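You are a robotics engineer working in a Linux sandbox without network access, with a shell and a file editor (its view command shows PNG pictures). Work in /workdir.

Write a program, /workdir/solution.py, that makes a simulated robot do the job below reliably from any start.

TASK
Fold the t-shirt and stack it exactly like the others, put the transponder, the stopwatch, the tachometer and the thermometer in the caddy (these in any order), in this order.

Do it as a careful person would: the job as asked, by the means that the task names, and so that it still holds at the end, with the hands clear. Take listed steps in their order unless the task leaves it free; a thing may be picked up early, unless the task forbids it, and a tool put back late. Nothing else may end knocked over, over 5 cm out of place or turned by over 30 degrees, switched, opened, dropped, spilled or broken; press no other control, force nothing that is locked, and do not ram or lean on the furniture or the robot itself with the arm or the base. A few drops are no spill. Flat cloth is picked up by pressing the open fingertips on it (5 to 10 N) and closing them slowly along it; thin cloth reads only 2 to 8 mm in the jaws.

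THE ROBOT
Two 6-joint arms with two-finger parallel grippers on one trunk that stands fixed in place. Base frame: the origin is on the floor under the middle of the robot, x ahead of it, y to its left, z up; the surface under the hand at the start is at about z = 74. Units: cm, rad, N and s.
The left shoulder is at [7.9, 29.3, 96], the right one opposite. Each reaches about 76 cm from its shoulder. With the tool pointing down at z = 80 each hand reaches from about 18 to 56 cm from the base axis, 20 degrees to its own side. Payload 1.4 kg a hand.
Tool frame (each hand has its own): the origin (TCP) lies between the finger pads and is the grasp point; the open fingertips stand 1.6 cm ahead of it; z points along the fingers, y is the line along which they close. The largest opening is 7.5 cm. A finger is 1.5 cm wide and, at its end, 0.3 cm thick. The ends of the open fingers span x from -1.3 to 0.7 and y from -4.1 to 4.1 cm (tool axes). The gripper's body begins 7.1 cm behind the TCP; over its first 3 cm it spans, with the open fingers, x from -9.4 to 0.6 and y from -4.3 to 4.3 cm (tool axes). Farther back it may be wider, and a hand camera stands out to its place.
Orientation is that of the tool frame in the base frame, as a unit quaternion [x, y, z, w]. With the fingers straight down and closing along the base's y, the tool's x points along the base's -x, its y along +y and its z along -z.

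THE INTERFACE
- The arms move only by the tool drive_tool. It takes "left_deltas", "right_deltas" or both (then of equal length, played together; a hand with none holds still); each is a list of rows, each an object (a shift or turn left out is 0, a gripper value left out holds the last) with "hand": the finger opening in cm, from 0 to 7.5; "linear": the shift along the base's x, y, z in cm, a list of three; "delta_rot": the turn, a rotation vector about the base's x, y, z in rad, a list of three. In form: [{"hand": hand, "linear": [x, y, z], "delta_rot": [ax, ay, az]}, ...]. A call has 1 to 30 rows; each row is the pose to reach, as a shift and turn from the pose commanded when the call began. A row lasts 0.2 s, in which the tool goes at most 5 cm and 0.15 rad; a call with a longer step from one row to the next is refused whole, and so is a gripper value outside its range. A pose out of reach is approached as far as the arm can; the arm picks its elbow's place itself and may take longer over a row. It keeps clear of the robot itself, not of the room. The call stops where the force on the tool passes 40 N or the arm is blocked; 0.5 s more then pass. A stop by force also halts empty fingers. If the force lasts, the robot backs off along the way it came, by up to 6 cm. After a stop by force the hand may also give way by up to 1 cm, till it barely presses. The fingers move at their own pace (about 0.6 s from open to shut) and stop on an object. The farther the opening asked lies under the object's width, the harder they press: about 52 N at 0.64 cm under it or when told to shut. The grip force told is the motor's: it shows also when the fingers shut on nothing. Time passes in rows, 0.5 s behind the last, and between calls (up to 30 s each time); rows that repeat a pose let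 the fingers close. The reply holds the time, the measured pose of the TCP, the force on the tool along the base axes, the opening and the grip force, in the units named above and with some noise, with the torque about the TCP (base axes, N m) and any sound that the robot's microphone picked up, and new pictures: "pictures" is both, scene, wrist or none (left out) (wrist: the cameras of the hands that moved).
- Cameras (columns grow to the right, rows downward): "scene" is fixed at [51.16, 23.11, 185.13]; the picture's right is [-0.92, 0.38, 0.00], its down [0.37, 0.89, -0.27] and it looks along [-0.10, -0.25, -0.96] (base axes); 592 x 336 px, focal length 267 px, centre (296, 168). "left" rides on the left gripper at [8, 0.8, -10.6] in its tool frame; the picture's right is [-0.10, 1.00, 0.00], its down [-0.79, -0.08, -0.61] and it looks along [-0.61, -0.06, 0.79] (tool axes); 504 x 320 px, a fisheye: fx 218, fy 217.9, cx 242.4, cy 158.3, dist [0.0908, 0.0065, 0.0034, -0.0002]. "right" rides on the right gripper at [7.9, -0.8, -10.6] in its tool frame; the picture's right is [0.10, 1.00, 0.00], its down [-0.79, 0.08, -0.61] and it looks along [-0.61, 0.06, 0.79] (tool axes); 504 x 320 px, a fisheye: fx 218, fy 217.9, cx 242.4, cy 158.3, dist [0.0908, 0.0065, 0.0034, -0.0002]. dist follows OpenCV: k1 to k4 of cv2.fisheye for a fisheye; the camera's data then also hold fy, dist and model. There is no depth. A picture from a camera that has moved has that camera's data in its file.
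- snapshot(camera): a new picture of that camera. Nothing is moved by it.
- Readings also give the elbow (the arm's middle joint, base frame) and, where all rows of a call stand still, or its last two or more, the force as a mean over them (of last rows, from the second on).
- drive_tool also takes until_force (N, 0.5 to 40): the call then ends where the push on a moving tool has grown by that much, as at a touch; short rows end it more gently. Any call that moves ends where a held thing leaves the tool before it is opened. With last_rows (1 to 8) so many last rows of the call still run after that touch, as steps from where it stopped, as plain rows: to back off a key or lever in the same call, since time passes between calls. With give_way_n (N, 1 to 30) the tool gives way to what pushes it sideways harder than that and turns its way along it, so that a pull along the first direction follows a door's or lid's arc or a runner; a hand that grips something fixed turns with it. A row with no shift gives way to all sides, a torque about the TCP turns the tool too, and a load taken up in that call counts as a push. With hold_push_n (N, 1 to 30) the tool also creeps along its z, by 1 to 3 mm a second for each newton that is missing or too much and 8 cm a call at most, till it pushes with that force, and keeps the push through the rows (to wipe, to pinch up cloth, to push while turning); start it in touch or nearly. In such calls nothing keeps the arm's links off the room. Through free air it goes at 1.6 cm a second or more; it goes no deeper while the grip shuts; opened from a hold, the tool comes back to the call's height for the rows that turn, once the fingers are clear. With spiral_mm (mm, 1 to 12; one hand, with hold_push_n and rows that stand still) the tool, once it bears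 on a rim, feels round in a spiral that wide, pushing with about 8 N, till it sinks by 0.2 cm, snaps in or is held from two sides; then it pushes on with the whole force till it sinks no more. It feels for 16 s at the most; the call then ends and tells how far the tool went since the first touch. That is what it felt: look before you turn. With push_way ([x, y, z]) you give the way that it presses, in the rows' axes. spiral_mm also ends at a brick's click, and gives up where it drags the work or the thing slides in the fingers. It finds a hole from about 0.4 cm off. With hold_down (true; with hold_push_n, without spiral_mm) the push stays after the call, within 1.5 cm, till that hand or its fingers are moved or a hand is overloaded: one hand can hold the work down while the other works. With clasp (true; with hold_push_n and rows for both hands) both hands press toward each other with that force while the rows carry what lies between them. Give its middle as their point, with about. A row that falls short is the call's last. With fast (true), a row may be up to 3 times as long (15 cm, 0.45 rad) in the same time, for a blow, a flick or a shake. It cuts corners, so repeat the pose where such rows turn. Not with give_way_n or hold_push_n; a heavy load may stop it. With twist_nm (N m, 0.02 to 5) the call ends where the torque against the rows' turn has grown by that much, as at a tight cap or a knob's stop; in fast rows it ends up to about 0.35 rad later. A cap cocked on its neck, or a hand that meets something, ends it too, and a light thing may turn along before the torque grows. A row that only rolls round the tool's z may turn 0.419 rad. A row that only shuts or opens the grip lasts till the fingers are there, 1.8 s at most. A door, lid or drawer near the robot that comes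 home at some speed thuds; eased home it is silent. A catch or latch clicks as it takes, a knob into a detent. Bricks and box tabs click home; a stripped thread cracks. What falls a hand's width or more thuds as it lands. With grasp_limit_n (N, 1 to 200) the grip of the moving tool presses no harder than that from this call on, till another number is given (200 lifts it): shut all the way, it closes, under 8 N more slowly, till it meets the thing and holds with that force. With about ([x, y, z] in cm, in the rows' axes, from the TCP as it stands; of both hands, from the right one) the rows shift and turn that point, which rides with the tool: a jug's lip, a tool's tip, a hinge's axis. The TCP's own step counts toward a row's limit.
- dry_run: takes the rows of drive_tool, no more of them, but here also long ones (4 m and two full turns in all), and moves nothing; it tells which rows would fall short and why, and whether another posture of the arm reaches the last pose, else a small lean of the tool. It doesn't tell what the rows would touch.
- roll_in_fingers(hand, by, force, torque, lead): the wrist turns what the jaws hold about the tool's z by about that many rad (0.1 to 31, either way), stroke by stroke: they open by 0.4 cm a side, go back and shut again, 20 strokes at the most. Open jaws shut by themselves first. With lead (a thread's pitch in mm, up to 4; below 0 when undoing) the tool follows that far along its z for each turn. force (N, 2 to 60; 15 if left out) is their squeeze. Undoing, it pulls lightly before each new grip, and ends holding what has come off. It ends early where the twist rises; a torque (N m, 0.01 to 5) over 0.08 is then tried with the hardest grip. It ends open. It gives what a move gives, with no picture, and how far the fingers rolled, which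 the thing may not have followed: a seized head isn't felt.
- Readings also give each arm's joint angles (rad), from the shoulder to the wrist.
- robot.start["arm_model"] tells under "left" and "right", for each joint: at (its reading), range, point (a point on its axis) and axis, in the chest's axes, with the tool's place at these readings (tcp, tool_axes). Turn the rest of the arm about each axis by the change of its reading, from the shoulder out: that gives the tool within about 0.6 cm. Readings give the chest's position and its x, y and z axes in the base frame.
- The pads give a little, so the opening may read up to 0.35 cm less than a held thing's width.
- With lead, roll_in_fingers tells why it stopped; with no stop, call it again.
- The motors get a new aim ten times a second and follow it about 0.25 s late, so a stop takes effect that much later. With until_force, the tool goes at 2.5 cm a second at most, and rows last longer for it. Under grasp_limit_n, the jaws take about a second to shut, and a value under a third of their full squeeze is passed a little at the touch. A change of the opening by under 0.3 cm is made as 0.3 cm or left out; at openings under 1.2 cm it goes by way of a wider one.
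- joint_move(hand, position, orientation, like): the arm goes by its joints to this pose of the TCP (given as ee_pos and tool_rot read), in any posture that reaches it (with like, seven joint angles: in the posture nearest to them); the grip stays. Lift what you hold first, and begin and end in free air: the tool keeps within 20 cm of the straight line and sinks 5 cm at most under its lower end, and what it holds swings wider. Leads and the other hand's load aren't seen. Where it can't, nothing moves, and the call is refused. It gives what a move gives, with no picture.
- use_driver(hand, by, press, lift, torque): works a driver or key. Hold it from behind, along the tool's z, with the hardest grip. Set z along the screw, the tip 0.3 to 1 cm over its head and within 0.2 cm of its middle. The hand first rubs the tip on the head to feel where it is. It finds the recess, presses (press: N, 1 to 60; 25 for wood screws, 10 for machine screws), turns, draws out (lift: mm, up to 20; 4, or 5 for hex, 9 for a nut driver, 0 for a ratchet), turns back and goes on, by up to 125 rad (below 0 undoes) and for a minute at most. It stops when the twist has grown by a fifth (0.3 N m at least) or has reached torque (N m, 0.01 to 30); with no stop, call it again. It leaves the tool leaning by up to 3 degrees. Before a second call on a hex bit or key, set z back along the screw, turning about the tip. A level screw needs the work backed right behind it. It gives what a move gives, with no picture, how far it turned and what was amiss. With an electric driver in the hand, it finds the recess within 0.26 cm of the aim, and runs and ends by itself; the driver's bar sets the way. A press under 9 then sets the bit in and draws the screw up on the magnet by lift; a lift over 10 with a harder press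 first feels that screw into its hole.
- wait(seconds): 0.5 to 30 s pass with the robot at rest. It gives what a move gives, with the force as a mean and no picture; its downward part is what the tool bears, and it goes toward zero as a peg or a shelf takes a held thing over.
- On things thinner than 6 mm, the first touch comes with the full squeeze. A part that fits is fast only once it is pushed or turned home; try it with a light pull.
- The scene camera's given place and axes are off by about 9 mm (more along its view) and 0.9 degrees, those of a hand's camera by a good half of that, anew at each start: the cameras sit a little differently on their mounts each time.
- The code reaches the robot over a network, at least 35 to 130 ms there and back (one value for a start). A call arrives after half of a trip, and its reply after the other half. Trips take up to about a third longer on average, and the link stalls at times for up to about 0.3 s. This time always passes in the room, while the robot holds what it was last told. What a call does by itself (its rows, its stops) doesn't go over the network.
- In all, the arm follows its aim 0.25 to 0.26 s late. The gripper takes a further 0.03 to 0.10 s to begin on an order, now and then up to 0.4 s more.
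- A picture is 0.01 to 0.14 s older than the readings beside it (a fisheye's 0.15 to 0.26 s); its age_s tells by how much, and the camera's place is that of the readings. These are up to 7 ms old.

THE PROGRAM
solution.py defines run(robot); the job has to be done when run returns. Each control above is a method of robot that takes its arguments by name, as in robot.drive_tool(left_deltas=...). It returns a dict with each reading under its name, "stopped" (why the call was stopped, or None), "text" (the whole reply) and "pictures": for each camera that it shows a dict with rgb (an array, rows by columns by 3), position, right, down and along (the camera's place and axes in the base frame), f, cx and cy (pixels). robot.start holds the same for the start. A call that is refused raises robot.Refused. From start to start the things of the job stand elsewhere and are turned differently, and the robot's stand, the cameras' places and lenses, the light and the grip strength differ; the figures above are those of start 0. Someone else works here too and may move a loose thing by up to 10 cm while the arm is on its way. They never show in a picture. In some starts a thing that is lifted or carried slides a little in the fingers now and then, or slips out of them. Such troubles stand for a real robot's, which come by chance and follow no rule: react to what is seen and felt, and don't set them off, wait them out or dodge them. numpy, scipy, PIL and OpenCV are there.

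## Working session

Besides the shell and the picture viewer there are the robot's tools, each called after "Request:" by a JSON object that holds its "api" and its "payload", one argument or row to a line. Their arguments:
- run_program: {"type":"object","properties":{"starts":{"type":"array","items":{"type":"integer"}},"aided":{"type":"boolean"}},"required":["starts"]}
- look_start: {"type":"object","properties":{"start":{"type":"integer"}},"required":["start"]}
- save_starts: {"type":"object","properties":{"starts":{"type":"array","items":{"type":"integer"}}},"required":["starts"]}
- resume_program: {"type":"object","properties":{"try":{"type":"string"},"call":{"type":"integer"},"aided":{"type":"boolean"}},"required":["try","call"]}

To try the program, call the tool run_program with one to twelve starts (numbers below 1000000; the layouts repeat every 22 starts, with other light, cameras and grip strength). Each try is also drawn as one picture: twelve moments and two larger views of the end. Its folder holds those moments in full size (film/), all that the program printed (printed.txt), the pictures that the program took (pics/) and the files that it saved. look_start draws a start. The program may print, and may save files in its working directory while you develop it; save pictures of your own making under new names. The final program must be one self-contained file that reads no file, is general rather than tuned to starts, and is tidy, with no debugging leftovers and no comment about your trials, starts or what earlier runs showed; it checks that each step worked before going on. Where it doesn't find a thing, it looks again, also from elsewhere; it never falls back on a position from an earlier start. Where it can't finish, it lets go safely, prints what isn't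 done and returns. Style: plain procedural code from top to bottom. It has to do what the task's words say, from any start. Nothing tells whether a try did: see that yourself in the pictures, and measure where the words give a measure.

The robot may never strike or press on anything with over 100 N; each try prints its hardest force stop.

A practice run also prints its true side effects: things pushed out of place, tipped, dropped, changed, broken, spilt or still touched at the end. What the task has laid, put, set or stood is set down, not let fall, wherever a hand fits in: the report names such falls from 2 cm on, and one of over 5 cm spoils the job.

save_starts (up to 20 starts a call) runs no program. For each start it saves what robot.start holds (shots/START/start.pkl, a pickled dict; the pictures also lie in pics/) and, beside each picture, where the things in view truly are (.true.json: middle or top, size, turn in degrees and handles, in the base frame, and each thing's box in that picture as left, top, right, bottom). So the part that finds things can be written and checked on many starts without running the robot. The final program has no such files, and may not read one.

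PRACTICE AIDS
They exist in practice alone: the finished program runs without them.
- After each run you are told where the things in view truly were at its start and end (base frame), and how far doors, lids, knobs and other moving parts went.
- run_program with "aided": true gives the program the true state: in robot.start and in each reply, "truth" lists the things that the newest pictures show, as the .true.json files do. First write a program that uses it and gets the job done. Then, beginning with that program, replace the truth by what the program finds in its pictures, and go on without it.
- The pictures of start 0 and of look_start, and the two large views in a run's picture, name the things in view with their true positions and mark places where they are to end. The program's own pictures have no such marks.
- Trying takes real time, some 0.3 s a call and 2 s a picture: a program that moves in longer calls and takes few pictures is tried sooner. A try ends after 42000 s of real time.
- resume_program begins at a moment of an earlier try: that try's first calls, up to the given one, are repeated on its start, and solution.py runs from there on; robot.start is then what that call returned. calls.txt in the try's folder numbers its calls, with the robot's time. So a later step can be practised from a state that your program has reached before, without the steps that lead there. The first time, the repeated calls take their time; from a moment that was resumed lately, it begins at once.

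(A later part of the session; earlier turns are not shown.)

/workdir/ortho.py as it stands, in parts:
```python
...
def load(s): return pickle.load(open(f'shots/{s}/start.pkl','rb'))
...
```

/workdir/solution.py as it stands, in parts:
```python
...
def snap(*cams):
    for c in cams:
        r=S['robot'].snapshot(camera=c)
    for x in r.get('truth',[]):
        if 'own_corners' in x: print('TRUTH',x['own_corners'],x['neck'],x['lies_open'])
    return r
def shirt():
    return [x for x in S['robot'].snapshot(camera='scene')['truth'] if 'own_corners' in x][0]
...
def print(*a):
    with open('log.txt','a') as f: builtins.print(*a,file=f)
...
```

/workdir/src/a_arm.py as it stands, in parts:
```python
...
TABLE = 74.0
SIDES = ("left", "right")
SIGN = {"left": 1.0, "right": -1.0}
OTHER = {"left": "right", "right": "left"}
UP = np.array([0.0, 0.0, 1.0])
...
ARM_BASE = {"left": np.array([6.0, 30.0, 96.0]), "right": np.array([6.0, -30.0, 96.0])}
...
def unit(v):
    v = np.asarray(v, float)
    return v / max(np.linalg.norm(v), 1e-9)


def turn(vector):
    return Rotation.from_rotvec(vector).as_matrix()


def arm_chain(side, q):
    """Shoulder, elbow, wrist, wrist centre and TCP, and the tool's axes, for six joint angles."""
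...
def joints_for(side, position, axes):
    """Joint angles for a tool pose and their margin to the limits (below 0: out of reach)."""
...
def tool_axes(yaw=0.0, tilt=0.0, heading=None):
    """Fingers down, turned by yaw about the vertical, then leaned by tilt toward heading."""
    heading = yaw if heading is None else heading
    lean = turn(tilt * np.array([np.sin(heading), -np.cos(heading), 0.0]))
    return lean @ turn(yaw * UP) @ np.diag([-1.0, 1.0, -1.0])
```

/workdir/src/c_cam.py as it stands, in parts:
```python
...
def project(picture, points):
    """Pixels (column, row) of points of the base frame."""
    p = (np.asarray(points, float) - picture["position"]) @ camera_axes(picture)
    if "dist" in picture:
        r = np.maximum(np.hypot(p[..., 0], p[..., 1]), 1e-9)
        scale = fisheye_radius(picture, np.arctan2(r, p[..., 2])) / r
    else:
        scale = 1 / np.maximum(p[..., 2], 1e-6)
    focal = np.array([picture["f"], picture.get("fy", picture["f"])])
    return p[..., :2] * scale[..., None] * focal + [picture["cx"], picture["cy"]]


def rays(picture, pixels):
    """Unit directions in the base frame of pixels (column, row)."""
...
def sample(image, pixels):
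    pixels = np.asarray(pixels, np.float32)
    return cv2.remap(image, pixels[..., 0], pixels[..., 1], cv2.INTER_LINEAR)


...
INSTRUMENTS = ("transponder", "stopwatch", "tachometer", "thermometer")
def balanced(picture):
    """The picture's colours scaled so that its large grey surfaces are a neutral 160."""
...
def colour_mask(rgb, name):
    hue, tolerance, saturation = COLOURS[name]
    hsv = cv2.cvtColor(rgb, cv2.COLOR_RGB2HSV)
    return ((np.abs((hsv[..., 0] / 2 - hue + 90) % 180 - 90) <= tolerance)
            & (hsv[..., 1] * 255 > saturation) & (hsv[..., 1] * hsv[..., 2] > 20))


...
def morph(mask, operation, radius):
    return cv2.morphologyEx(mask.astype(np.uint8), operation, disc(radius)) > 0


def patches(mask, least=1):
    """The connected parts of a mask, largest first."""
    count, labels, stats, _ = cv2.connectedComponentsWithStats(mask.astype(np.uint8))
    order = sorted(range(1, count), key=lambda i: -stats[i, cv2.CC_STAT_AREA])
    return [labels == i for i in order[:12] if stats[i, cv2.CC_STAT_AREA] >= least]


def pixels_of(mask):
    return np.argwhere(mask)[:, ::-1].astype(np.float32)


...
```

```bash
cd /workdir; cat >> src/a_arm.py <<'E'

def bearing(side, point):
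    return np.arctan2(point[1] - ARM_BASE[side][1], point[0] - ARM_BASE[side][0])


def wrapped(angle):
    return (angle + np.pi) % (2 * np.pi) - np.pi


def within_reach(side, position, axes, margin=0.04):
    """The pose, with the fingers leaned away from the shoulder only as far as the reach demands."""
    position = np.asarray(position, float)
    heading = bearing(side, position)
    hinge = np.array([np.sin(heading), -np.cos(heading), 0.0])
    for lean in np.arange(0, 2.2, 0.12):
        if joints_for(side, position, turn(lean * hinge) @ axes)[1] >= margin:
            for step in (0.06, 0.03, 0.015, 0.007) if lean else ():
                if joints_for(side, position, turn((lean - step) * hinge) @ axes)[1] >= margin:
                    lean -= step
            return position, turn(lean * hinge) @ axes
    return position, axes


def pose_at(side, position, yaw=None, tilt=0.0):
    heading = bearing(side, position)
    return within_reach(side, position, tool_axes(heading if yaw is None else yaw, tilt, heading))


# Balls that cover a hand: x, y, z in tool axes and radius.
HAND_BALLS = np.array([[-0.3, 0, -0.6, 2.0], [-2.5, 0, -4, 3.6], [-4.4, 0, -8.5, 5.6], [-4.4, 0, -13, 4.2],
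                       [3, 0, -13, 1.8], [8, 0, -11.5, 2.2]])


def arm_balls(side, pose):
    """Centres and radii of balls that cover the arm and its hand in this pose."""
    chain = arm_chain(side, joints_for(side, *pose)[0])[0]
    links = np.vstack([np.linspace(chain[0], chain[1], 7), np.linspace(chain[1], chain[2], 7), chain[3]])
    return (np.vstack([links, pose[0] + HAND_BALLS[:, :3] @ pose[1].T]),
            np.concatenate([np.full(len(links), 5.0), HAND_BALLS[:, 3]]))


def arm_gap(poses):
    """The least distance between the two arms."""
    (a, ra), (b, rb) = (arm_balls(side, poses[side]) for side in SIDES)
    return (np.linalg.norm(a[:, None] - b, axis=2) - ra[:, None] - rb).min()

E
python3 - <<'E'
s=open('/workdir/src/a_arm.py').read()
s=s.replace("    return Rotation.from_rotvec(vector).as_matrix()","    return cv2.Rodrigues(np.asarray(vector, float))[0]")
open('/workdir/src/a_arm.py','w').write(s)
E
cat > src/b_move.py <<'E'

# ---------------------------------------------------------------- moving


def measured(rig, side):
    reply = rig["reply"]
    return np.array(reply[side + "_ee_pos"], float), Rotation.from_quat(reply[side + "_tool_rot"]).as_matrix()


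def opening(rig, side):
    return rig["reply"][side + "_finger_gap"]


def turn_between(a, b):
    return Rotation.from_matrix(b @ a.T).as_rotvec()


def leg(start, goals, step):
    """Rows that take the hands together along straight lines, at most step cm a row."""
    ends = {s: (joints_for(s, *start[s])[0], joints_for(s, *goals[s])[0]) for s in goals}
    tracks, count = {s: [start[s], goals[s]] for s in goals}, 1
    for _ in range(4):
        worst = max(max(np.linalg.norm(b[0] - a[0]) / step, np.linalg.norm(turn_between(a[1], b[1])) / 0.145)
                    for track in tracks.values() for a, b in zip(track, track[1:]))
        if worst <= 1 or count > 40:
            break
        count = min(int(np.ceil(count * worst)), 2 * count + 30)
        for s, (a, b) in ends.items():
            between = [within_reach(s, start[s][0] + t * (goals[s][0] - start[s][0]),
                                    arm_chain(s, a + t * (b - a))[1], 0.02) for t in np.arange(1, count) / count]
            tracks[s] = [start[s]] + between + [goals[s]]
    rows = []
    for i in range(count):
        spins = {s: turn_between(track[i][1], track[i + 1][1]) for s, track in tracks.items()}
        parts = int(max(np.linalg.norm(spin) for spin in spins.values()) / 0.148) + 1
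        rows += [{s: (track[i][0] + t * (track[i + 1][0] - track[i][0]), turn(t * spins[s]) @ track[i][1])
                  for s, track in tracks.items()} for t in np.arange(1, parts + 1) / parts]
    return rows


def stage(poses=None, hands=None, step=4.8, hold=0):
    """One part of a motion: poses to go to, finger openings, cm a row, and rows of rest behind it."""
    return poses or {}, hands or {}, step, hold


def drive(rig, *stages, **options):
    """Plays the stages one after the other. False if the robot stopped or fell short."""
    now = {s: rig["aim"][s] for s in SIDES if any(s in part[0] or s in part[1] for part in stages)}
    rows = []
    for poses, hands, step, hold in stages:
        for row in (leg(now, poses, step) if poses else [{}]) + [{}] * hold:
            now = {**now, **row}
            rows.append((now, hands))
    pictures = options.pop("pictures", "none")
    for first in range(0, len(rows), 30):
        batch, deltas = rows[first:first + 30], {}
        for s in now:
            position, axes = rig["aim"][s]
            deltas[s + "_deltas"] = [dict({"hand": float(hands[s])} if s in hands else {},
                                          linear=(poses[s][0] - position).tolist(),
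                                          delta_rot=turn_between(axes, poses[s][1]).tolist())
                                     for poses, hands in batch]
        reply = rig["robot"].drive_tool(pictures=pictures if first + 30 >= len(rows) else "none",
                                        **deltas, **options)
        rig["reply"] = reply
        if reply["stopped"] or "out of reach" in reply["text"]:
            rig["aim"].update({s: measured(rig, s) for s in now})
            return False
        rig["aim"].update(batch[-1][0])
    return True


def shifted(rig, sides, shift):
    """The commanded poses of these hands, shifted."""
    return {s: within_reach(s, rig["aim"][s][0] + shift, rig["aim"][s][1]) for s in sides}

E
cat > src/dbg.py <<'E'

import builtins, pickle, time, types, traceback, zlib
np.set_printoptions(precision=1, suppress=True, linewidth=170, legacy='1.25')
DBG = dict(t0=time.time(), n=0, truth=None)
def note(*a):
    with open('log.txt', 'a') as f: builtins.print(*a, file=f)
def spy(robot):
    def wrap(name):
        def call(**k):
            r = getattr(robot, name)(**k); DBG['n'] += 1
            who = '/'.join(f.name for f in traceback.extract_stack()[:-1] if f.filename == spy.__code__.co_filename and f.name not in ('run', 'drive', 'main', '<dictcomp>', '<listcomp>'))
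            extra = [l[:170] for l in r['text'].split('\n') if not l.startswith(('left_', 'right_', 'chest', 't:', 'stops so')) and 'joints allow' not in l]
            line = f"#{DBG['n']} t={r.get('t')} real={time.time()-DBG['t0']:.0f} {who}"
            for s in SIDES:
                if s + '_deltas' in k:
                    line += f" {s[0].upper()}{np.array(r[s+'_ee_pos'])} F{np.array(r[s+'_ft_force']).round().astype(int)} g{r[s+'_finger_gap']}/{r[s+'_finger_force']:.0f}"
            note(line, ' !! ' + str(extra) if extra and name != 'snapshot' else '')
            for x in r.get('truth') or []:
                if 'own_corners' in x and r['pictures']: DBG['truth'] = x
            save(dict(r, who=who, n=DBG['n'], args=k))
            return r
        return call
    def save(r):
        r = dict(r, pictures={c: dict(p, rgb=cv2.imencode('.png', p['rgb'], [cv2.IMWRITE_PNG_COMPRESSION, 1])[1]) for c, p in r['pictures'].items()})
        with open('log.pkl', 'ab') as f: pickle.dump(r, f)
    save(dict(robot.start, who='start', n=0, args={}))
    return types.SimpleNamespace(start=robot.start, Refused=robot.Refused, **{n: wrap(n) for n in ('drive_tool', 'snapshot', 'wait', 'dry_run', 'joint_move')})

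E
cat > src/f_air.py <<'E'

# ---------------------------------------------------------------- opening the shirt in the air

HANG_Z = 134.0
GRAB_TILT = 1.05
CLOTH_IN_JAWS = 0.08


def hang_point(rig):
    return np.array([50.0, rig["middle"], HANG_Z])


def watch_pose(rig, side):
    """Where the free hand's camera sees the lower end of the hanging shirt."""
    point = hang_point(rig)
    heading = bearing(side, point)
    return pose_at(side, [point[0] - 19 * np.cos(heading), point[1] - 19 * np.sin(heading), 103], heading, GRAB_TILT)


def lower_edge(picture, mask, origin, forward, offsets):
    """Heights of the cloth's lower edge, taken to hang in the upright plane through origin."""
    heights = np.arange(origin[2] + 12, origin[2] - 9, -0.1)
    grid = [origin[0], origin[1], 0] + offsets[:, None] * np.cross(UP, forward) + heights[:, None, None] * UP
    cloth = sample(mask, project(picture, grid)) > 0.5
    return np.where(cloth, heights[:, None], heights[0]).min(0)


def hanging_cloth(picture, origin, forward):
    """The hanging shirt's mask in a hand's picture, and its lowest point in the plane through origin."""
    mask = morph(colour_mask(cv2.blur(balanced(picture), (3, 3)), "cloth"), cv2.MORPH_OPEN, 1)
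    found, lowest = np.zeros(mask.shape, np.float32), None
    for patch in patches(mask, 60):
        d = rays(picture, pixels_of(patch))
        points = picture["position"] + d * ((origin - picture["position"]) @ forward / np.maximum(d @ forward, 0.01))[:, None]
        if np.median(np.linalg.norm(points[:, :2] - origin[:2], axis=1)) < 11:
            found[patch] = 1
            tip = points[points[:, 2].argmin()]
            if lowest is None or tip[2] < lowest[2]:
                lowest = tip
    return found, lowest


def take_lowest_point(rig, side):
    """The free hand, from its watch pose, takes the lowest point of the hanging shirt."""
    top = hang_point(rig)
    heading = bearing(side, top)
    forward, axes = np.array([np.cos(heading), np.sin(heading), 0]), tool_axes(heading, GRAB_TILT)
    for attempt in range(3):
        tip = hanging_cloth(take_picture(rig, side), top, forward)[1]
        if tip is None:
            return False
        tip[2] = np.clip(tip[2], TABLE + 5, HANG_Z - 16)
        views = []
        for rise in (9, 1):
            drive(rig, stage({side: within_reach(side, tip - 13 * axes[:, 2] + rise * UP, axes)}, {side: 7}, hold=1))
            picture = take_picture(rig, side)
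            views.append((picture, *hanging_cloth(picture, top, forward)))
        if views[1][2] is not None:
            eye, ray = picture["position"], views[1][2] - picture["position"]
            offsets = np.arange(-2.5, 2.6, 0.25)
            places = [eye + ray * (1 + depth / (ray @ forward)) for depth in np.arange(-10, 12, 0.5)]
            misfit = [np.minimum(np.abs(np.subtract(*(lower_edge(p, m, place, forward, offsets)
                                                      for p, m, _ in views))), 1.5).mean()
                      + 0.01 * abs((place - top) @ forward) for place in places]
            tip = places[int(np.argmin(misfit))]
            low = lower_edge(picture, views[1][1], tip, forward, offsets) < tip[2] + 2
            target = tip + offsets[low].mean() * np.cross(UP, forward) + (1.8 + 0.7 * attempt) * UP + 0.3 * axes[:, 2]
            target[2] = np.clip(target[2], TABLE + 5.5, HANG_Z - 14)
            note('tip', tip, 'target', target, 'misfit', round(min(misfit), 2), 'truth', DBG['truth'] and np.array(DBG['truth']['own_corners'] + [DBG['truth']['neck']]).tolist())
            drive(rig, stage({side: within_reach(side, target - 6 * axes[:, 2], axes)}),
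                  stage({side: within_reach(side, target, axes)}, step=3.1, hold=1), stage(hands={side: 0}))
            if opening(rig, side) > CLOTH_IN_JAWS:
                return True
        drive(rig, stage({side: watch_pose(rig, side)}, {side: 7}, hold=1))
    return False


def hand_over(rig, taker):
    """Both hands hold the shirt: the lower one rises, the other lets go beside it and backs off."""
    giver, top = OTHER[taker], hang_point(rig)
    apart = np.clip(np.linalg.norm(rig["aim"]["left"][0] - rig["aim"]["right"][0]) - 3, 15, 30)
    drive(rig, stage({taker: pose_at(taker, top + [0, SIGN[taker] * 0.3 * apart, -5], tilt=GRAB_TILT),
                      giver: pose_at(giver, top + [-1, SIGN[giver] * 0.7 * apart, -11], tilt=GRAB_TILT)}),
          stage(hands={giver: 7}),
          stage({taker: pose_at(taker, top), giver: watch_pose(rig, giver)}, hold=2))


def lay_down(rig, span, drop, near, yaws):
    """Both hands, span apart, let the shirt hang and draw it over the table toward the robot, to x = near."""
    def both(x, z):
        return {s: pose_at(s, [x, rig["middle"] + SIGN[s] * span / 2, z], yaws[s]) for s in SIDES}
    far = min(near + drop + 8, 70)
    return drive(rig, stage(both(far, TABLE + drop + 4)), stage(both(far - 6, TABLE + drop - 5), step=3.5),
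                 stage(both(near + 5, TABLE + 6), step=3.5), stage(both(near, TABLE + 3), step=2.5))

E
cat > src/e4.py <<'E'
def take_picture(rig, cam):
    return rig['robot'].snapshot(camera=cam)['pictures'][cam]
def park(rig):
    drive(rig, stage(shifted(rig, SIDES, 7*UP)), stage({s: pose_at(s,[24,SIGN[s]*31,98],0) for s in SIDES}))
def pinch_options(side, p, close):
    out=[]
    for yaw in (close+np.pi/2, close-np.pi/2):
        for slack in (0,0.25,-0.25,0.5,-0.5):
            for t in sorted(np.arange(-0.6,0.81,0.1),key=abs):
                R=tool_axes(yaw+slack,t)
                if min(joints_for(side,p+h*UP,R)[1] for h in (-2,5))>0.04:
                    b,r=arm_balls(side,(p,R))
                    if ((b[:,0]-r<18.5)&(b[:,2]-r<90)).any(): continue
                    out.append((abs(t)+2*abs(slack)+0.2*abs(wrapped(yaw-bearing(side,p))),wrapped(yaw+slack),(p,R))); break
    return out
def pinch2(rig, pts, closes, gap, depth):
    best=None
    for order in ((0,1),(1,0)):
        d=pts[order[0]]-pts[order[1]]; ang=wrapped(np.arctan2(d[1],d[0])-np.pi/2)
        for a in pinch_options('left',np.r_[pts[order[0]],TABLE+1.6],closes[order[0]]):
            for b in pinch_options('right',np.r_[pts[order[1]],TABLE+1.6],closes[order[1]]):
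                c=a[0]+b[0]+abs(ang)+sum(5*max(0,abs(wrapped(o[1]-ang+SIGN[s]*0.35))-1.5) for s,o in zip(SIDES,(a,b)))
                if (best is None or c<best[0]) and arm_gap({'left':a[2],'right':b[2]})>1: best=(c,a,b,ang)
    c,a,b,ang=best; poses={'left':a[2],'right':b[2]}; note('pinch',c,a[1],b[1],ang,a[2][0],b[2][0])
    at=lambda h:{s:within_reach(s,poses[s][0]+h*UP,poses[s][1]) for s in SIDES}
    drive(rig,stage(at(12),{s:gap for s in SIDES}),stage(at(5),hold=2),pictures='wrist')
    drive(rig,stage(at(0.5),step=2.5),stage(at(-depth),step=1,hold=1),pictures='wrist')
    drive(rig,*[stage(hands={s:g for s in SIDES}) for g in np.linspace(gap,0,4)[1:]],pictures='wrist')
    drive(rig,stage(at(8),step=3),pictures='wrist')
    return {'left':wrapped(a[1]-ang),'right':wrapped(b[1]-ang)}
def run(robot):
    robot=spy(robot); rig=dict(robot=robot,reply=robot.start); rig['aim']={s:measured(rig,s) for s in SIDES}
    T={x['name']:x for x in robot.start['truth'][::-1]}
    key=zlib.crc32(robot.start['text'].encode()); side_hold=key%2; perp=(key//2)%2
    note('VARIANT side_hold',side_hold,'perp',perp)
    pile=np.array(T['folded club t-shirt']['centre']); c=np.array(T['orange club t-shirt']['centre'])
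    items=np.mean([T[n]['centre'] for n in INSTRUMENTS if n in T],0)
    lo,hi=pile[1]+11,T['caddy']['centre'][1]-8; rig['middle']=(lo+hi)/2
    for L,R in ((([30,28,100],0),([28,-26,100],0)),(([items[0]+2,items[1]-4,86],0.0),([pile[0]+3,pile[1],88],0)),(([items[0]-6,items[1]-9,84],-0.5),([pile[0]+1,pile[1]+8,88],0.8)),(([36,items[1]-10,99],-0.5),([30,pile[1]+12,99],0.6))):
        drive(rig,stage({'left':pose_at('left',*L),'right':pose_at('right',*R)},{s:0 for s in SIDES},hold=3),pictures='both' if L[0][2]==100 else 'wrist')
    drive(rig,stage({'left':watch_pose(rig,'left') if False else pose_at('left',[28,27,102]),'right':pose_at('right',[c[0],c[1],93])},{s:7 for s in SIDES}))
    drive(rig,stage({'right':pose_at('right',[c[0],c[1],82])}),stage(hands={'right':0}))
    if opening(rig,'right')<CLOTH_IN_JAWS:
        drive(rig,stage(hands={'right':7}),stage({'right':pose_at('right',[c[0],c[1],78])}),stage(hands={'right':0}))
    drive(rig,stage({'right':pose_at('right',hang_point(rig)),'left':watch_pose(rig,'left')},hold=2))
    side='left'
    for i in range(4):
        if not take_lowest_point(rig,side): note('FAILED'); return
        L=np.linalg.norm(rig['aim']['left'][0]-rig['aim']['right'][0]); note('LENGTH',L)
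        if i==3 or (i==2 and L>44): break
        hand_over(rig,side); side=OTHER[side]
    span=L-1
    for k in range(4):
        drive(rig,stage({s:pose_at(s,[52,rig['middle']+SIGN[s]*span/2,116],0) for s in SIDES},hold=1))
        got=measured(rig,'left')[0][1]-measured(rig,'right')[0][1]; note('span',span,got)
        if span-got>1.5: break
        span+=3
    take_picture(rig,'scene'); note('stretched',DBG['truth'])
    lay_down(rig,min(got,hi-lo-4),32,29,{s:0 for s in SIDES})
    drive(rig,stage(hands={s:4 for s in SIDES})); park(rig)
    take_picture(rig,'scene'); t=DBG['truth']; note('laid',t)
    A,B,C,Dd=np.array(t['own_corners'])[:,:2]; N=np.array(t['neck'])[:2]; cen=np.array(t['centre'])[:2]
    if np.linalg.norm(C-Dd)<36: note('no shoulder line'); return
    u=unit(C-Dd); v=np.array([-u[1],u[0]]); v*=np.sign(v@(N-(C+Dd)/2))
    ang=lambda w:np.arctan2(w[1],w[0])
    if side_hold:
        sg,hem=(1,B) if C[0]>Dd[0] else (-1,A)
        pts=[N+sg*14.5*u-4*v,hem+1.5*unit(cen-hem)]; drop=38
    else:
        pts=[N+14*u-3.5*v,N-14*u-3.5*v]; drop=42
    a=ang(pts[0]-pts[1])+perp*np.pi/2
    yaws=pinch2(rig,pts,[a,a],6 if perp else 4,1.5)
    span=np.linalg.norm(pts[0]-pts[1])-2
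    for k in range(4):
        drive(rig,stage({s:pose_at(s,[50,rig['middle']+SIGN[s]*span/2,122],yaws[s]) for s in SIDES},hold=1))
        got=measured(rig,'left')[0][1]-measured(rig,'right')[0][1]; note('span',span,got)
        if span-got>1.2: break
        span+=2.5
    take_picture(rig,'scene'); note('stretched',DBG['truth'])
    lay_down(rig,got,drop,27,yaws)
    drive(rig,stage(hands={s:4 for s in SIDES})); park(rig)
    take_picture(rig,'scene'); note('laid',DBG['truth'])
    drive(rig,stage({s:pose_at(s,[42,rig['middle']+SIGN[s]*14,100],-SIGN[s]*0.2) for s in SIDES},{s:0 for s in SIDES},hold=2),pictures='wrist')
E
cat src/a_arm.py src/b_move.py src/c_cam.py src/f_air.py src/dbg.py src/e4.py > solution.py
cat > fake.py <<'E'
# kinematic stand-in for the robot: checks step limits and reach of a program's rows
import pickle,json,numpy as np
from scipy.spatial.transform import Rotation
class Refused(Exception): pass
class Fake:
    Refused=Refused
    def __init__(s,ns,start=0):
        s.ns=ns; s.start=pickle.load(open(f'/workdir/shots/{start}/start.pkl','rb'))
        s.start['truth']=json.load(open(f'/workdir/shots/{start}/pics/000_scene.true.json'))['things']; s.r=dict(s.start)
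    def drive_tool(s,**k):
        r=dict(s.r,text='',pictures={}); tr={}
        for side in ('left','right'):
            p=np.array(r[side+'_ee_pos']); R=Rotation.from_quat(r[side+'_tool_rot']); a=(p,R); tr[side]=[(p,R.as_matrix())]
            for row in k.get(side+'_deltas',[]):
                b=(p+row['linear'],Rotation.from_rotvec(row['delta_rot'])*R); f=3 if k.get('fast') else 1
                assert np.linalg.norm(b[0]-a[0])<=5*f and (b[1]*a[1].inv()).magnitude()<=.15*f,'step'
                m=s.ns['joints_for'](side,b[0],b[1].as_matrix())
                if m[1]<0: print('REACH',side,b[0],m[0].round(2).tolist())
                a=b; tr[side].append((b[0],b[1].as_matrix()))
                if 'hand' in row: r[side+'_finger_gap']=max(row['hand'],0.3)
            r[side+'_ee_pos']=a[0].tolist(); r[side+'_tool_rot']=a[1].as_quat().tolist()
        n=max(len(v) for v in tr.values()); r['t']=round(r['t']+0.2*n+0.4,1)
        g=min(s.ns['arm_gap']({x:v[min(i,len(v)-1)] for x,v in tr.items()}) for i in range(n))
        if g<1: print('GAP',g,r['t'])
        s.r=r; return r
    def snapshot(s,camera): return dict(s.r,pictures={camera:s.start['pictures'][camera]})
    def wait(s,seconds): return s.r
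E
mkdir -p /tmp/w && cd /tmp/w && rm -f log.* && python3 - <<'E'
import sys; sys.path.insert(0,'/workdir'); from fake import *
import time
for st in (1,2,3,10):
    ns={}; exec(open('/workdir/solution.py').read(),ns)
    def tl(rig,side):
        ns['drive'](rig,ns['stage']({side:ns['pose_at'](side,[50,rig['middle'],88],tilt=1.05)})); return True
    ns['take_lowest_point']=tl
    f=Fake(ns,st); f.start['truth'][0].update(own_corners=[[48.9,0,74.2],[28.7,-14.9,76.3],[61.8,-7.5,74.1],[25.1,20.7,75.6]],neck=[51.7,18.3,74.2])
    t=time.time(); ns['run'](f); print(st,time.time()-t,f.r['t'])
E
grep "pinch \|VARIANT" log.txt
cd /workdir; python3 - <<'E'
exec(open('solution.py').read())
for s in (2,5,6,10):
    log=pickle.load(open(f'runs/006_start{s}/log.pkl','rb'))
    for tag,r in log[1:3]:
        cam,pic=list(r['pictures'].items())[0]; o=np.array(r[OTHER[cam]+'_ee_pos']); t=time.time()
        fw=unit(np.r_[o[:2]-pic['position'][:2],0]); m,tip=hanging_cloth(pic,o,fw); print(s,tip,lower_edge(pic,m,tip,fw,np.arange(-2,3.)),round(time.time()-t,3))
E
```

```text
VARIANT side_hold 0 perp 1
2 [ 45.5   3.4 102.9] [105.3 104.1 102.9 103.2 103.8] 0.015
2 [ 44.7   0.7 108. ] [108.1 108.  108.  113.9 115.1] 0.012
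5 [ 45.8   6.8 100.3] [101.1 100.7 100.3 101.  101.8] 0.01
5 [48.2 -0.5 99.7] [ 99.7  99.7  99.7 100.  100.3] 0.01
6 [42.3 -2.6 96.8] [108.8  97.6  96.8  96.8  98.3] 0.008
6 [37.9  7.8 98.7] [100.3  99.1  98.7 110.7 110.7] 0.009
10 [ 47.7  12.3 106.3] [106.8 106.5 106.3 106.7 107.6] 0.009
10 [47.4  3.  85.3] [87.1 86.3 85.3 86.1 87.2] 0.009Traceback (most recent call last):
  File "<stdin>", line 9, in <module>
  File "<string>", line 495, in run
  File "<string>", line 447, in pinch2
TypeError: cannot unpack non-iterable NoneType object
```

```bash
cd /workdir; ls; ls src runs; wc -l src/*.py; cat src/a_arm.py src/b_move.py
```

```text
cal1.py
cal2.py
cal3.py
cal4.py
cal5.py
fake.py
mont.py
ortho.py
pics
runs
sheet.py
shots
solution.py
src
start0
v
view1.py
view2.py
runs:
003_start0
004_start0
005_start1
005_start2
005_start3
005_start4
005_start5
005_start6
006_start1
006_start10
006_start13
006_start2
006_start5
006_start6

src:
a_arm.py
b_move.py
b_move0.py
c_cam.py
dbg.py
e1.py
e2.py
e3.py
e4.py
f_air.py
  119 src/a_arm.py
   76 src/b_move.py
   76 src/b_move0.py
  105 src/c_cam.py
   28 src/dbg.py
   24 src/e1.py
   11 src/e2.py
   53 src/e3.py
   83 src/e4.py
   95 src/f_air.py
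  670 total
import numpy as np
import cv2
from scipy import ndimage, optimize
from scipy.spatial.transform import Rotation

TABLE = 74.0
SIDES = ("left", "right")
SIGN = {"left": 1.0, "right": -1.0}
OTHER = {"left": "right", "right": "left"}
UP = np.array([0.0, 0.0, 1.0])

# ---------------------------------------------------------------- arm geometry

ARM_BASE = {"left": np.array([6.0, 30.0, 96.0]), "right": np.array([6.0, -30.0, 96.0])}
UPPER_ARM, FOREARM, FOREARM_BEND, WRIST_LINK = 26.4, 25.23, 0.2402, 7.4
TOOL_OFFSET = np.array([4.39, 0.0, 16.64])
JOINT_LOW = np.array([-2.5, -1.53, 0.42, -1.535, -1.53, -2.059])
JOINT_HIGH = np.array([2.5, 2.05, 3.05, 1.535, 1.53, 2.059])


def unit(v):
    v = np.asarray(v, float)
    return v / max(np.linalg.norm(v), 1e-9)


def turn(vector):
    return cv2.Rodrigues(np.asarray(vector, float))[0]


def arm_chain(side, q):
    """Shoulder, elbow, wrist, wrist centre and TCP, and the tool's axes, for six joint angles."""
    out = np.array([np.cos(q[0]), np.sin(q[0]), 0.0])
    across = np.cross(UP, out)
    shoulder = ARM_BASE[side] + 2.0 * out
    elbow = shoulder + UPPER_ARM * (np.sin(q[1]) * out + np.cos(q[1]) * UP)
    bend = q[1] + q[2] - FOREARM_BEND
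    wrist = elbow + FOREARM * (np.sin(bend) * out + np.cos(bend) * UP)
    pitch = q[1] + q[2] + q[3]
    link = np.sin(pitch) * out + np.cos(pitch) * UP
    centre = wrist + WRIST_LINK * link
    z = np.cos(q[4]) * link + np.sin(q[4]) * across
    x = np.cross(across, link)
    x = np.cos(q[5]) * x + np.sin(q[5]) * np.cross(z, x)
    axes = np.column_stack([x, np.cross(z, x), z])
    return np.array([shoulder, elbow, wrist, centre, centre + axes @ TOOL_OFFSET]), axes


def joints_for(side, position, axes):
    """Joint angles for a tool pose and their margin to the limits (below 0: out of reach)."""
    centre = position - axes @ TOOL_OFFSET - ARM_BASE[side]
    yaw = np.arctan2(centre[1], centre[0])
    out = np.array([np.cos(yaw), np.sin(yaw), 0.0])
    across = np.array([-out[1], out[0], 0.0])
    z = axes[:, 2]
    pitch = np.arctan2(z @ out, z[2]) % (2 * np.pi)
    r = centre @ out - 2.0 - WRIST_LINK * np.sin(pitch)
    h = centre[2] - WRIST_LINK * np.cos(pitch)
    cosine = (r * r + h * h - UPPER_ARM ** 2 - FOREARM ** 2) / (2 * UPPER_ARM * FOREARM)
    bend = np.arccos(np.clip(cosine, -1, 1))
    lean = np.arctan2(r, h) - np.arctan2(FOREARM * np.sin(bend), UPPER_ARM + FOREARM * np.cos(bend))
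    x = np.cos(pitch) * out - np.sin(pitch) * UP
    roll = np.arctan2(-axes[:, 1] @ x, axes[:, 0] @ x)
    q = np.array([yaw, lean, bend + FOREARM_BEND, pitch - lean - bend - FOREARM_BEND,
                  np.arcsin(np.clip(z @ across, -1, 1)), roll])
    return q, min((q - JOINT_LOW).min(), (JOINT_HIGH - q).min()) - max(cosine - 1, 0)


def tool_axes(yaw=0.0, tilt=0.0, heading=None):
    """Fingers down, turned by yaw about the vertical, then leaned by tilt toward heading."""
    heading = yaw if heading is None else heading
    lean = turn(tilt * np.array([np.sin(heading), -np.cos(heading), 0.0]))
    return lean @ turn(yaw * UP) @ np.diag([-1.0, 1.0, -1.0])


def bearing(side, point):
    return np.arctan2(point[1] - ARM_BASE[side][1], point[0] - ARM_BASE[side][0])


def wrapped(angle):
    return (angle + np.pi) % (2 * np.pi) - np.pi


def within_reach(side, position, axes, margin=0.04):
    """The pose, with the fingers leaned away from the shoulder only as far as the reach demands."""
    position = np.asarray(position, float)
    heading = bearing(side, position)
    hinge = np.array([np.sin(heading), -np.cos(heading), 0.0])
    for lean in np.arange(0, 2.2, 0.12):
        if joints_for(side, position, turn(lean * hinge) @ axes)[1] >= margin:
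            for step in (0.06, 0.03, 0.015, 0.007) if lean else ():
                if joints_for(side, position, turn((lean - step) * hinge) @ axes)[1] >= margin:
                    lean -= step
            return position, turn(lean * hinge) @ axes
    return position, axes


def pose_at(side, position, yaw=None, tilt=0.0):
    heading = bearing(side, position)
    return within_reach(side, position, tool_axes(heading if yaw is None else yaw, tilt, heading))


# Balls that cover a hand: x, y, z in tool axes and radius.
HAND_BALLS = np.array([[-0.3, 0, -0.6, 2.0], [-2.5, 0, -4, 3.6], [-4.4, 0, -8.5, 5.6], [-4.4, 0, -13, 4.2],
                       [3, 0, -13, 1.8], [8, 0, -11.5, 2.2]])


def arm_balls(side, pose):
    """Centres and radii of balls that cover the arm and its hand in this pose."""
    chain = arm_chain(side, joints_for(side, *pose)[0])[0]
    links = np.vstack([np.linspace(chain[0], chain[1], 7), np.linspace(chain[1], chain[2], 7), chain[3]])
    return (np.vstack([links, pose[0] + HAND_BALLS[:, :3] @ pose[1].T]),
            np.concatenate([np.full(len(links), 5.0), HAND_BALLS[:, 3]]))


def arm_gap(poses):
    """The least distance between the two arms."""
    (a, ra), (b, rb) = (arm_balls(side, poses[side]) for side in SIDES)
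    return (np.linalg.norm(a[:, None] - b, axis=2) - ra[:, None] - rb).min()


# ---------------------------------------------------------------- moving


def measured(rig, side):
    reply = rig["reply"]
    return np.array(reply[side + "_ee_pos"], float), Rotation.from_quat(reply[side + "_tool_rot"]).as_matrix()


def opening(rig, side):
    return rig["reply"][side + "_finger_gap"]


def turn_between(a, b):
    return Rotation.from_matrix(b @ a.T).as_rotvec()


def leg(start, goals, step):
    """Rows that take the hands together along straight lines, at most step cm a row."""
    ends = {s: (joints_for(s, *start[s])[0], joints_for(s, *goals[s])[0]) for s in goals}
    tracks, count = {s: [start[s], goals[s]] for s in goals}, 1
    for _ in range(4):
        worst = max(max(np.linalg.norm(b[0] - a[0]) / step, np.linalg.norm(turn_between(a[1], b[1])) / 0.145)
                    for track in tracks.values() for a, b in zip(track, track[1:]))
        if worst <= 1 or count > 40:
            break
        count = min(int(np.ceil(count * worst)), 2 * count + 30)
        for s, (a, b) in ends.items():
            between = [within_reach(s, start[s][0] + t * (goals[s][0] - start[s][0]),
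                                    arm_chain(s, a + t * (b - a))[1], 0.02) for t in np.arange(1, count) / count]
            tracks[s] = [start[s]] + between + [goals[s]]
    rows = []
    for i in range(count):
        spins = {s: turn_between(track[i][1], track[i + 1][1]) for s, track in tracks.items()}
        parts = int(max(np.linalg.norm(spin) for spin in spins.values()) / 0.148) + 1
        rows += [{s: (track[i][0] + t * (track[i + 1][0] - track[i][0]), turn(t * spins[s]) @ track[i][1])
                  for s, track in tracks.items()} for t in np.arange(1, parts + 1) / parts]
    return rows


def stage(poses=None, hands=None, step=4.8, hold=0):
    """One part of a motion: poses to go to, finger openings, cm a row, and rows of rest behind it."""
    return poses or {}, hands or {}, step, hold


def drive(rig, *stages, **options):
    """Plays the stages one after the other. False if the robot stopped or fell short."""
    now = {s: rig["aim"][s] for s in SIDES if any(s in part[0] or s in part[1] for part in stages)}
    rows = []
    for poses, hands, step, hold in stages:
        for row in (leg(now, poses, step) if poses else [{}]) + [{}] * hold:
            now = {**now, **row}
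            rows.append((now, hands))
    pictures = options.pop("pictures", "none")
    for first in range(0, len(rows), 30):
        batch, deltas = rows[first:first + 30], {}
        for s in now:
            position, axes = rig["aim"][s]
            deltas[s + "_deltas"] = [dict({"hand": float(hands[s])} if s in hands else {},
                                          linear=(poses[s][0] - position).tolist(),
                                          delta_rot=turn_between(axes, poses[s][1]).tolist())
                                     for poses, hands in batch]
        reply = rig["robot"].drive_tool(pictures=pictures if first + 30 >= len(rows) else "none",
                                        **deltas, **options)
        rig["reply"] = reply
        if reply["stopped"] or "out of reach" in reply["text"]:
            rig["aim"].update({s: measured(rig, s) for s in now})
            return False
        rig["aim"].update(batch[-1][0])
    return True


def shifted(rig, sides, shift):
    """The commanded poses of these hands, shifted."""
    return {s: within_reach(s, rig["aim"][s][0] + shift, rig["aim"][s][1]) for s in sides}
```

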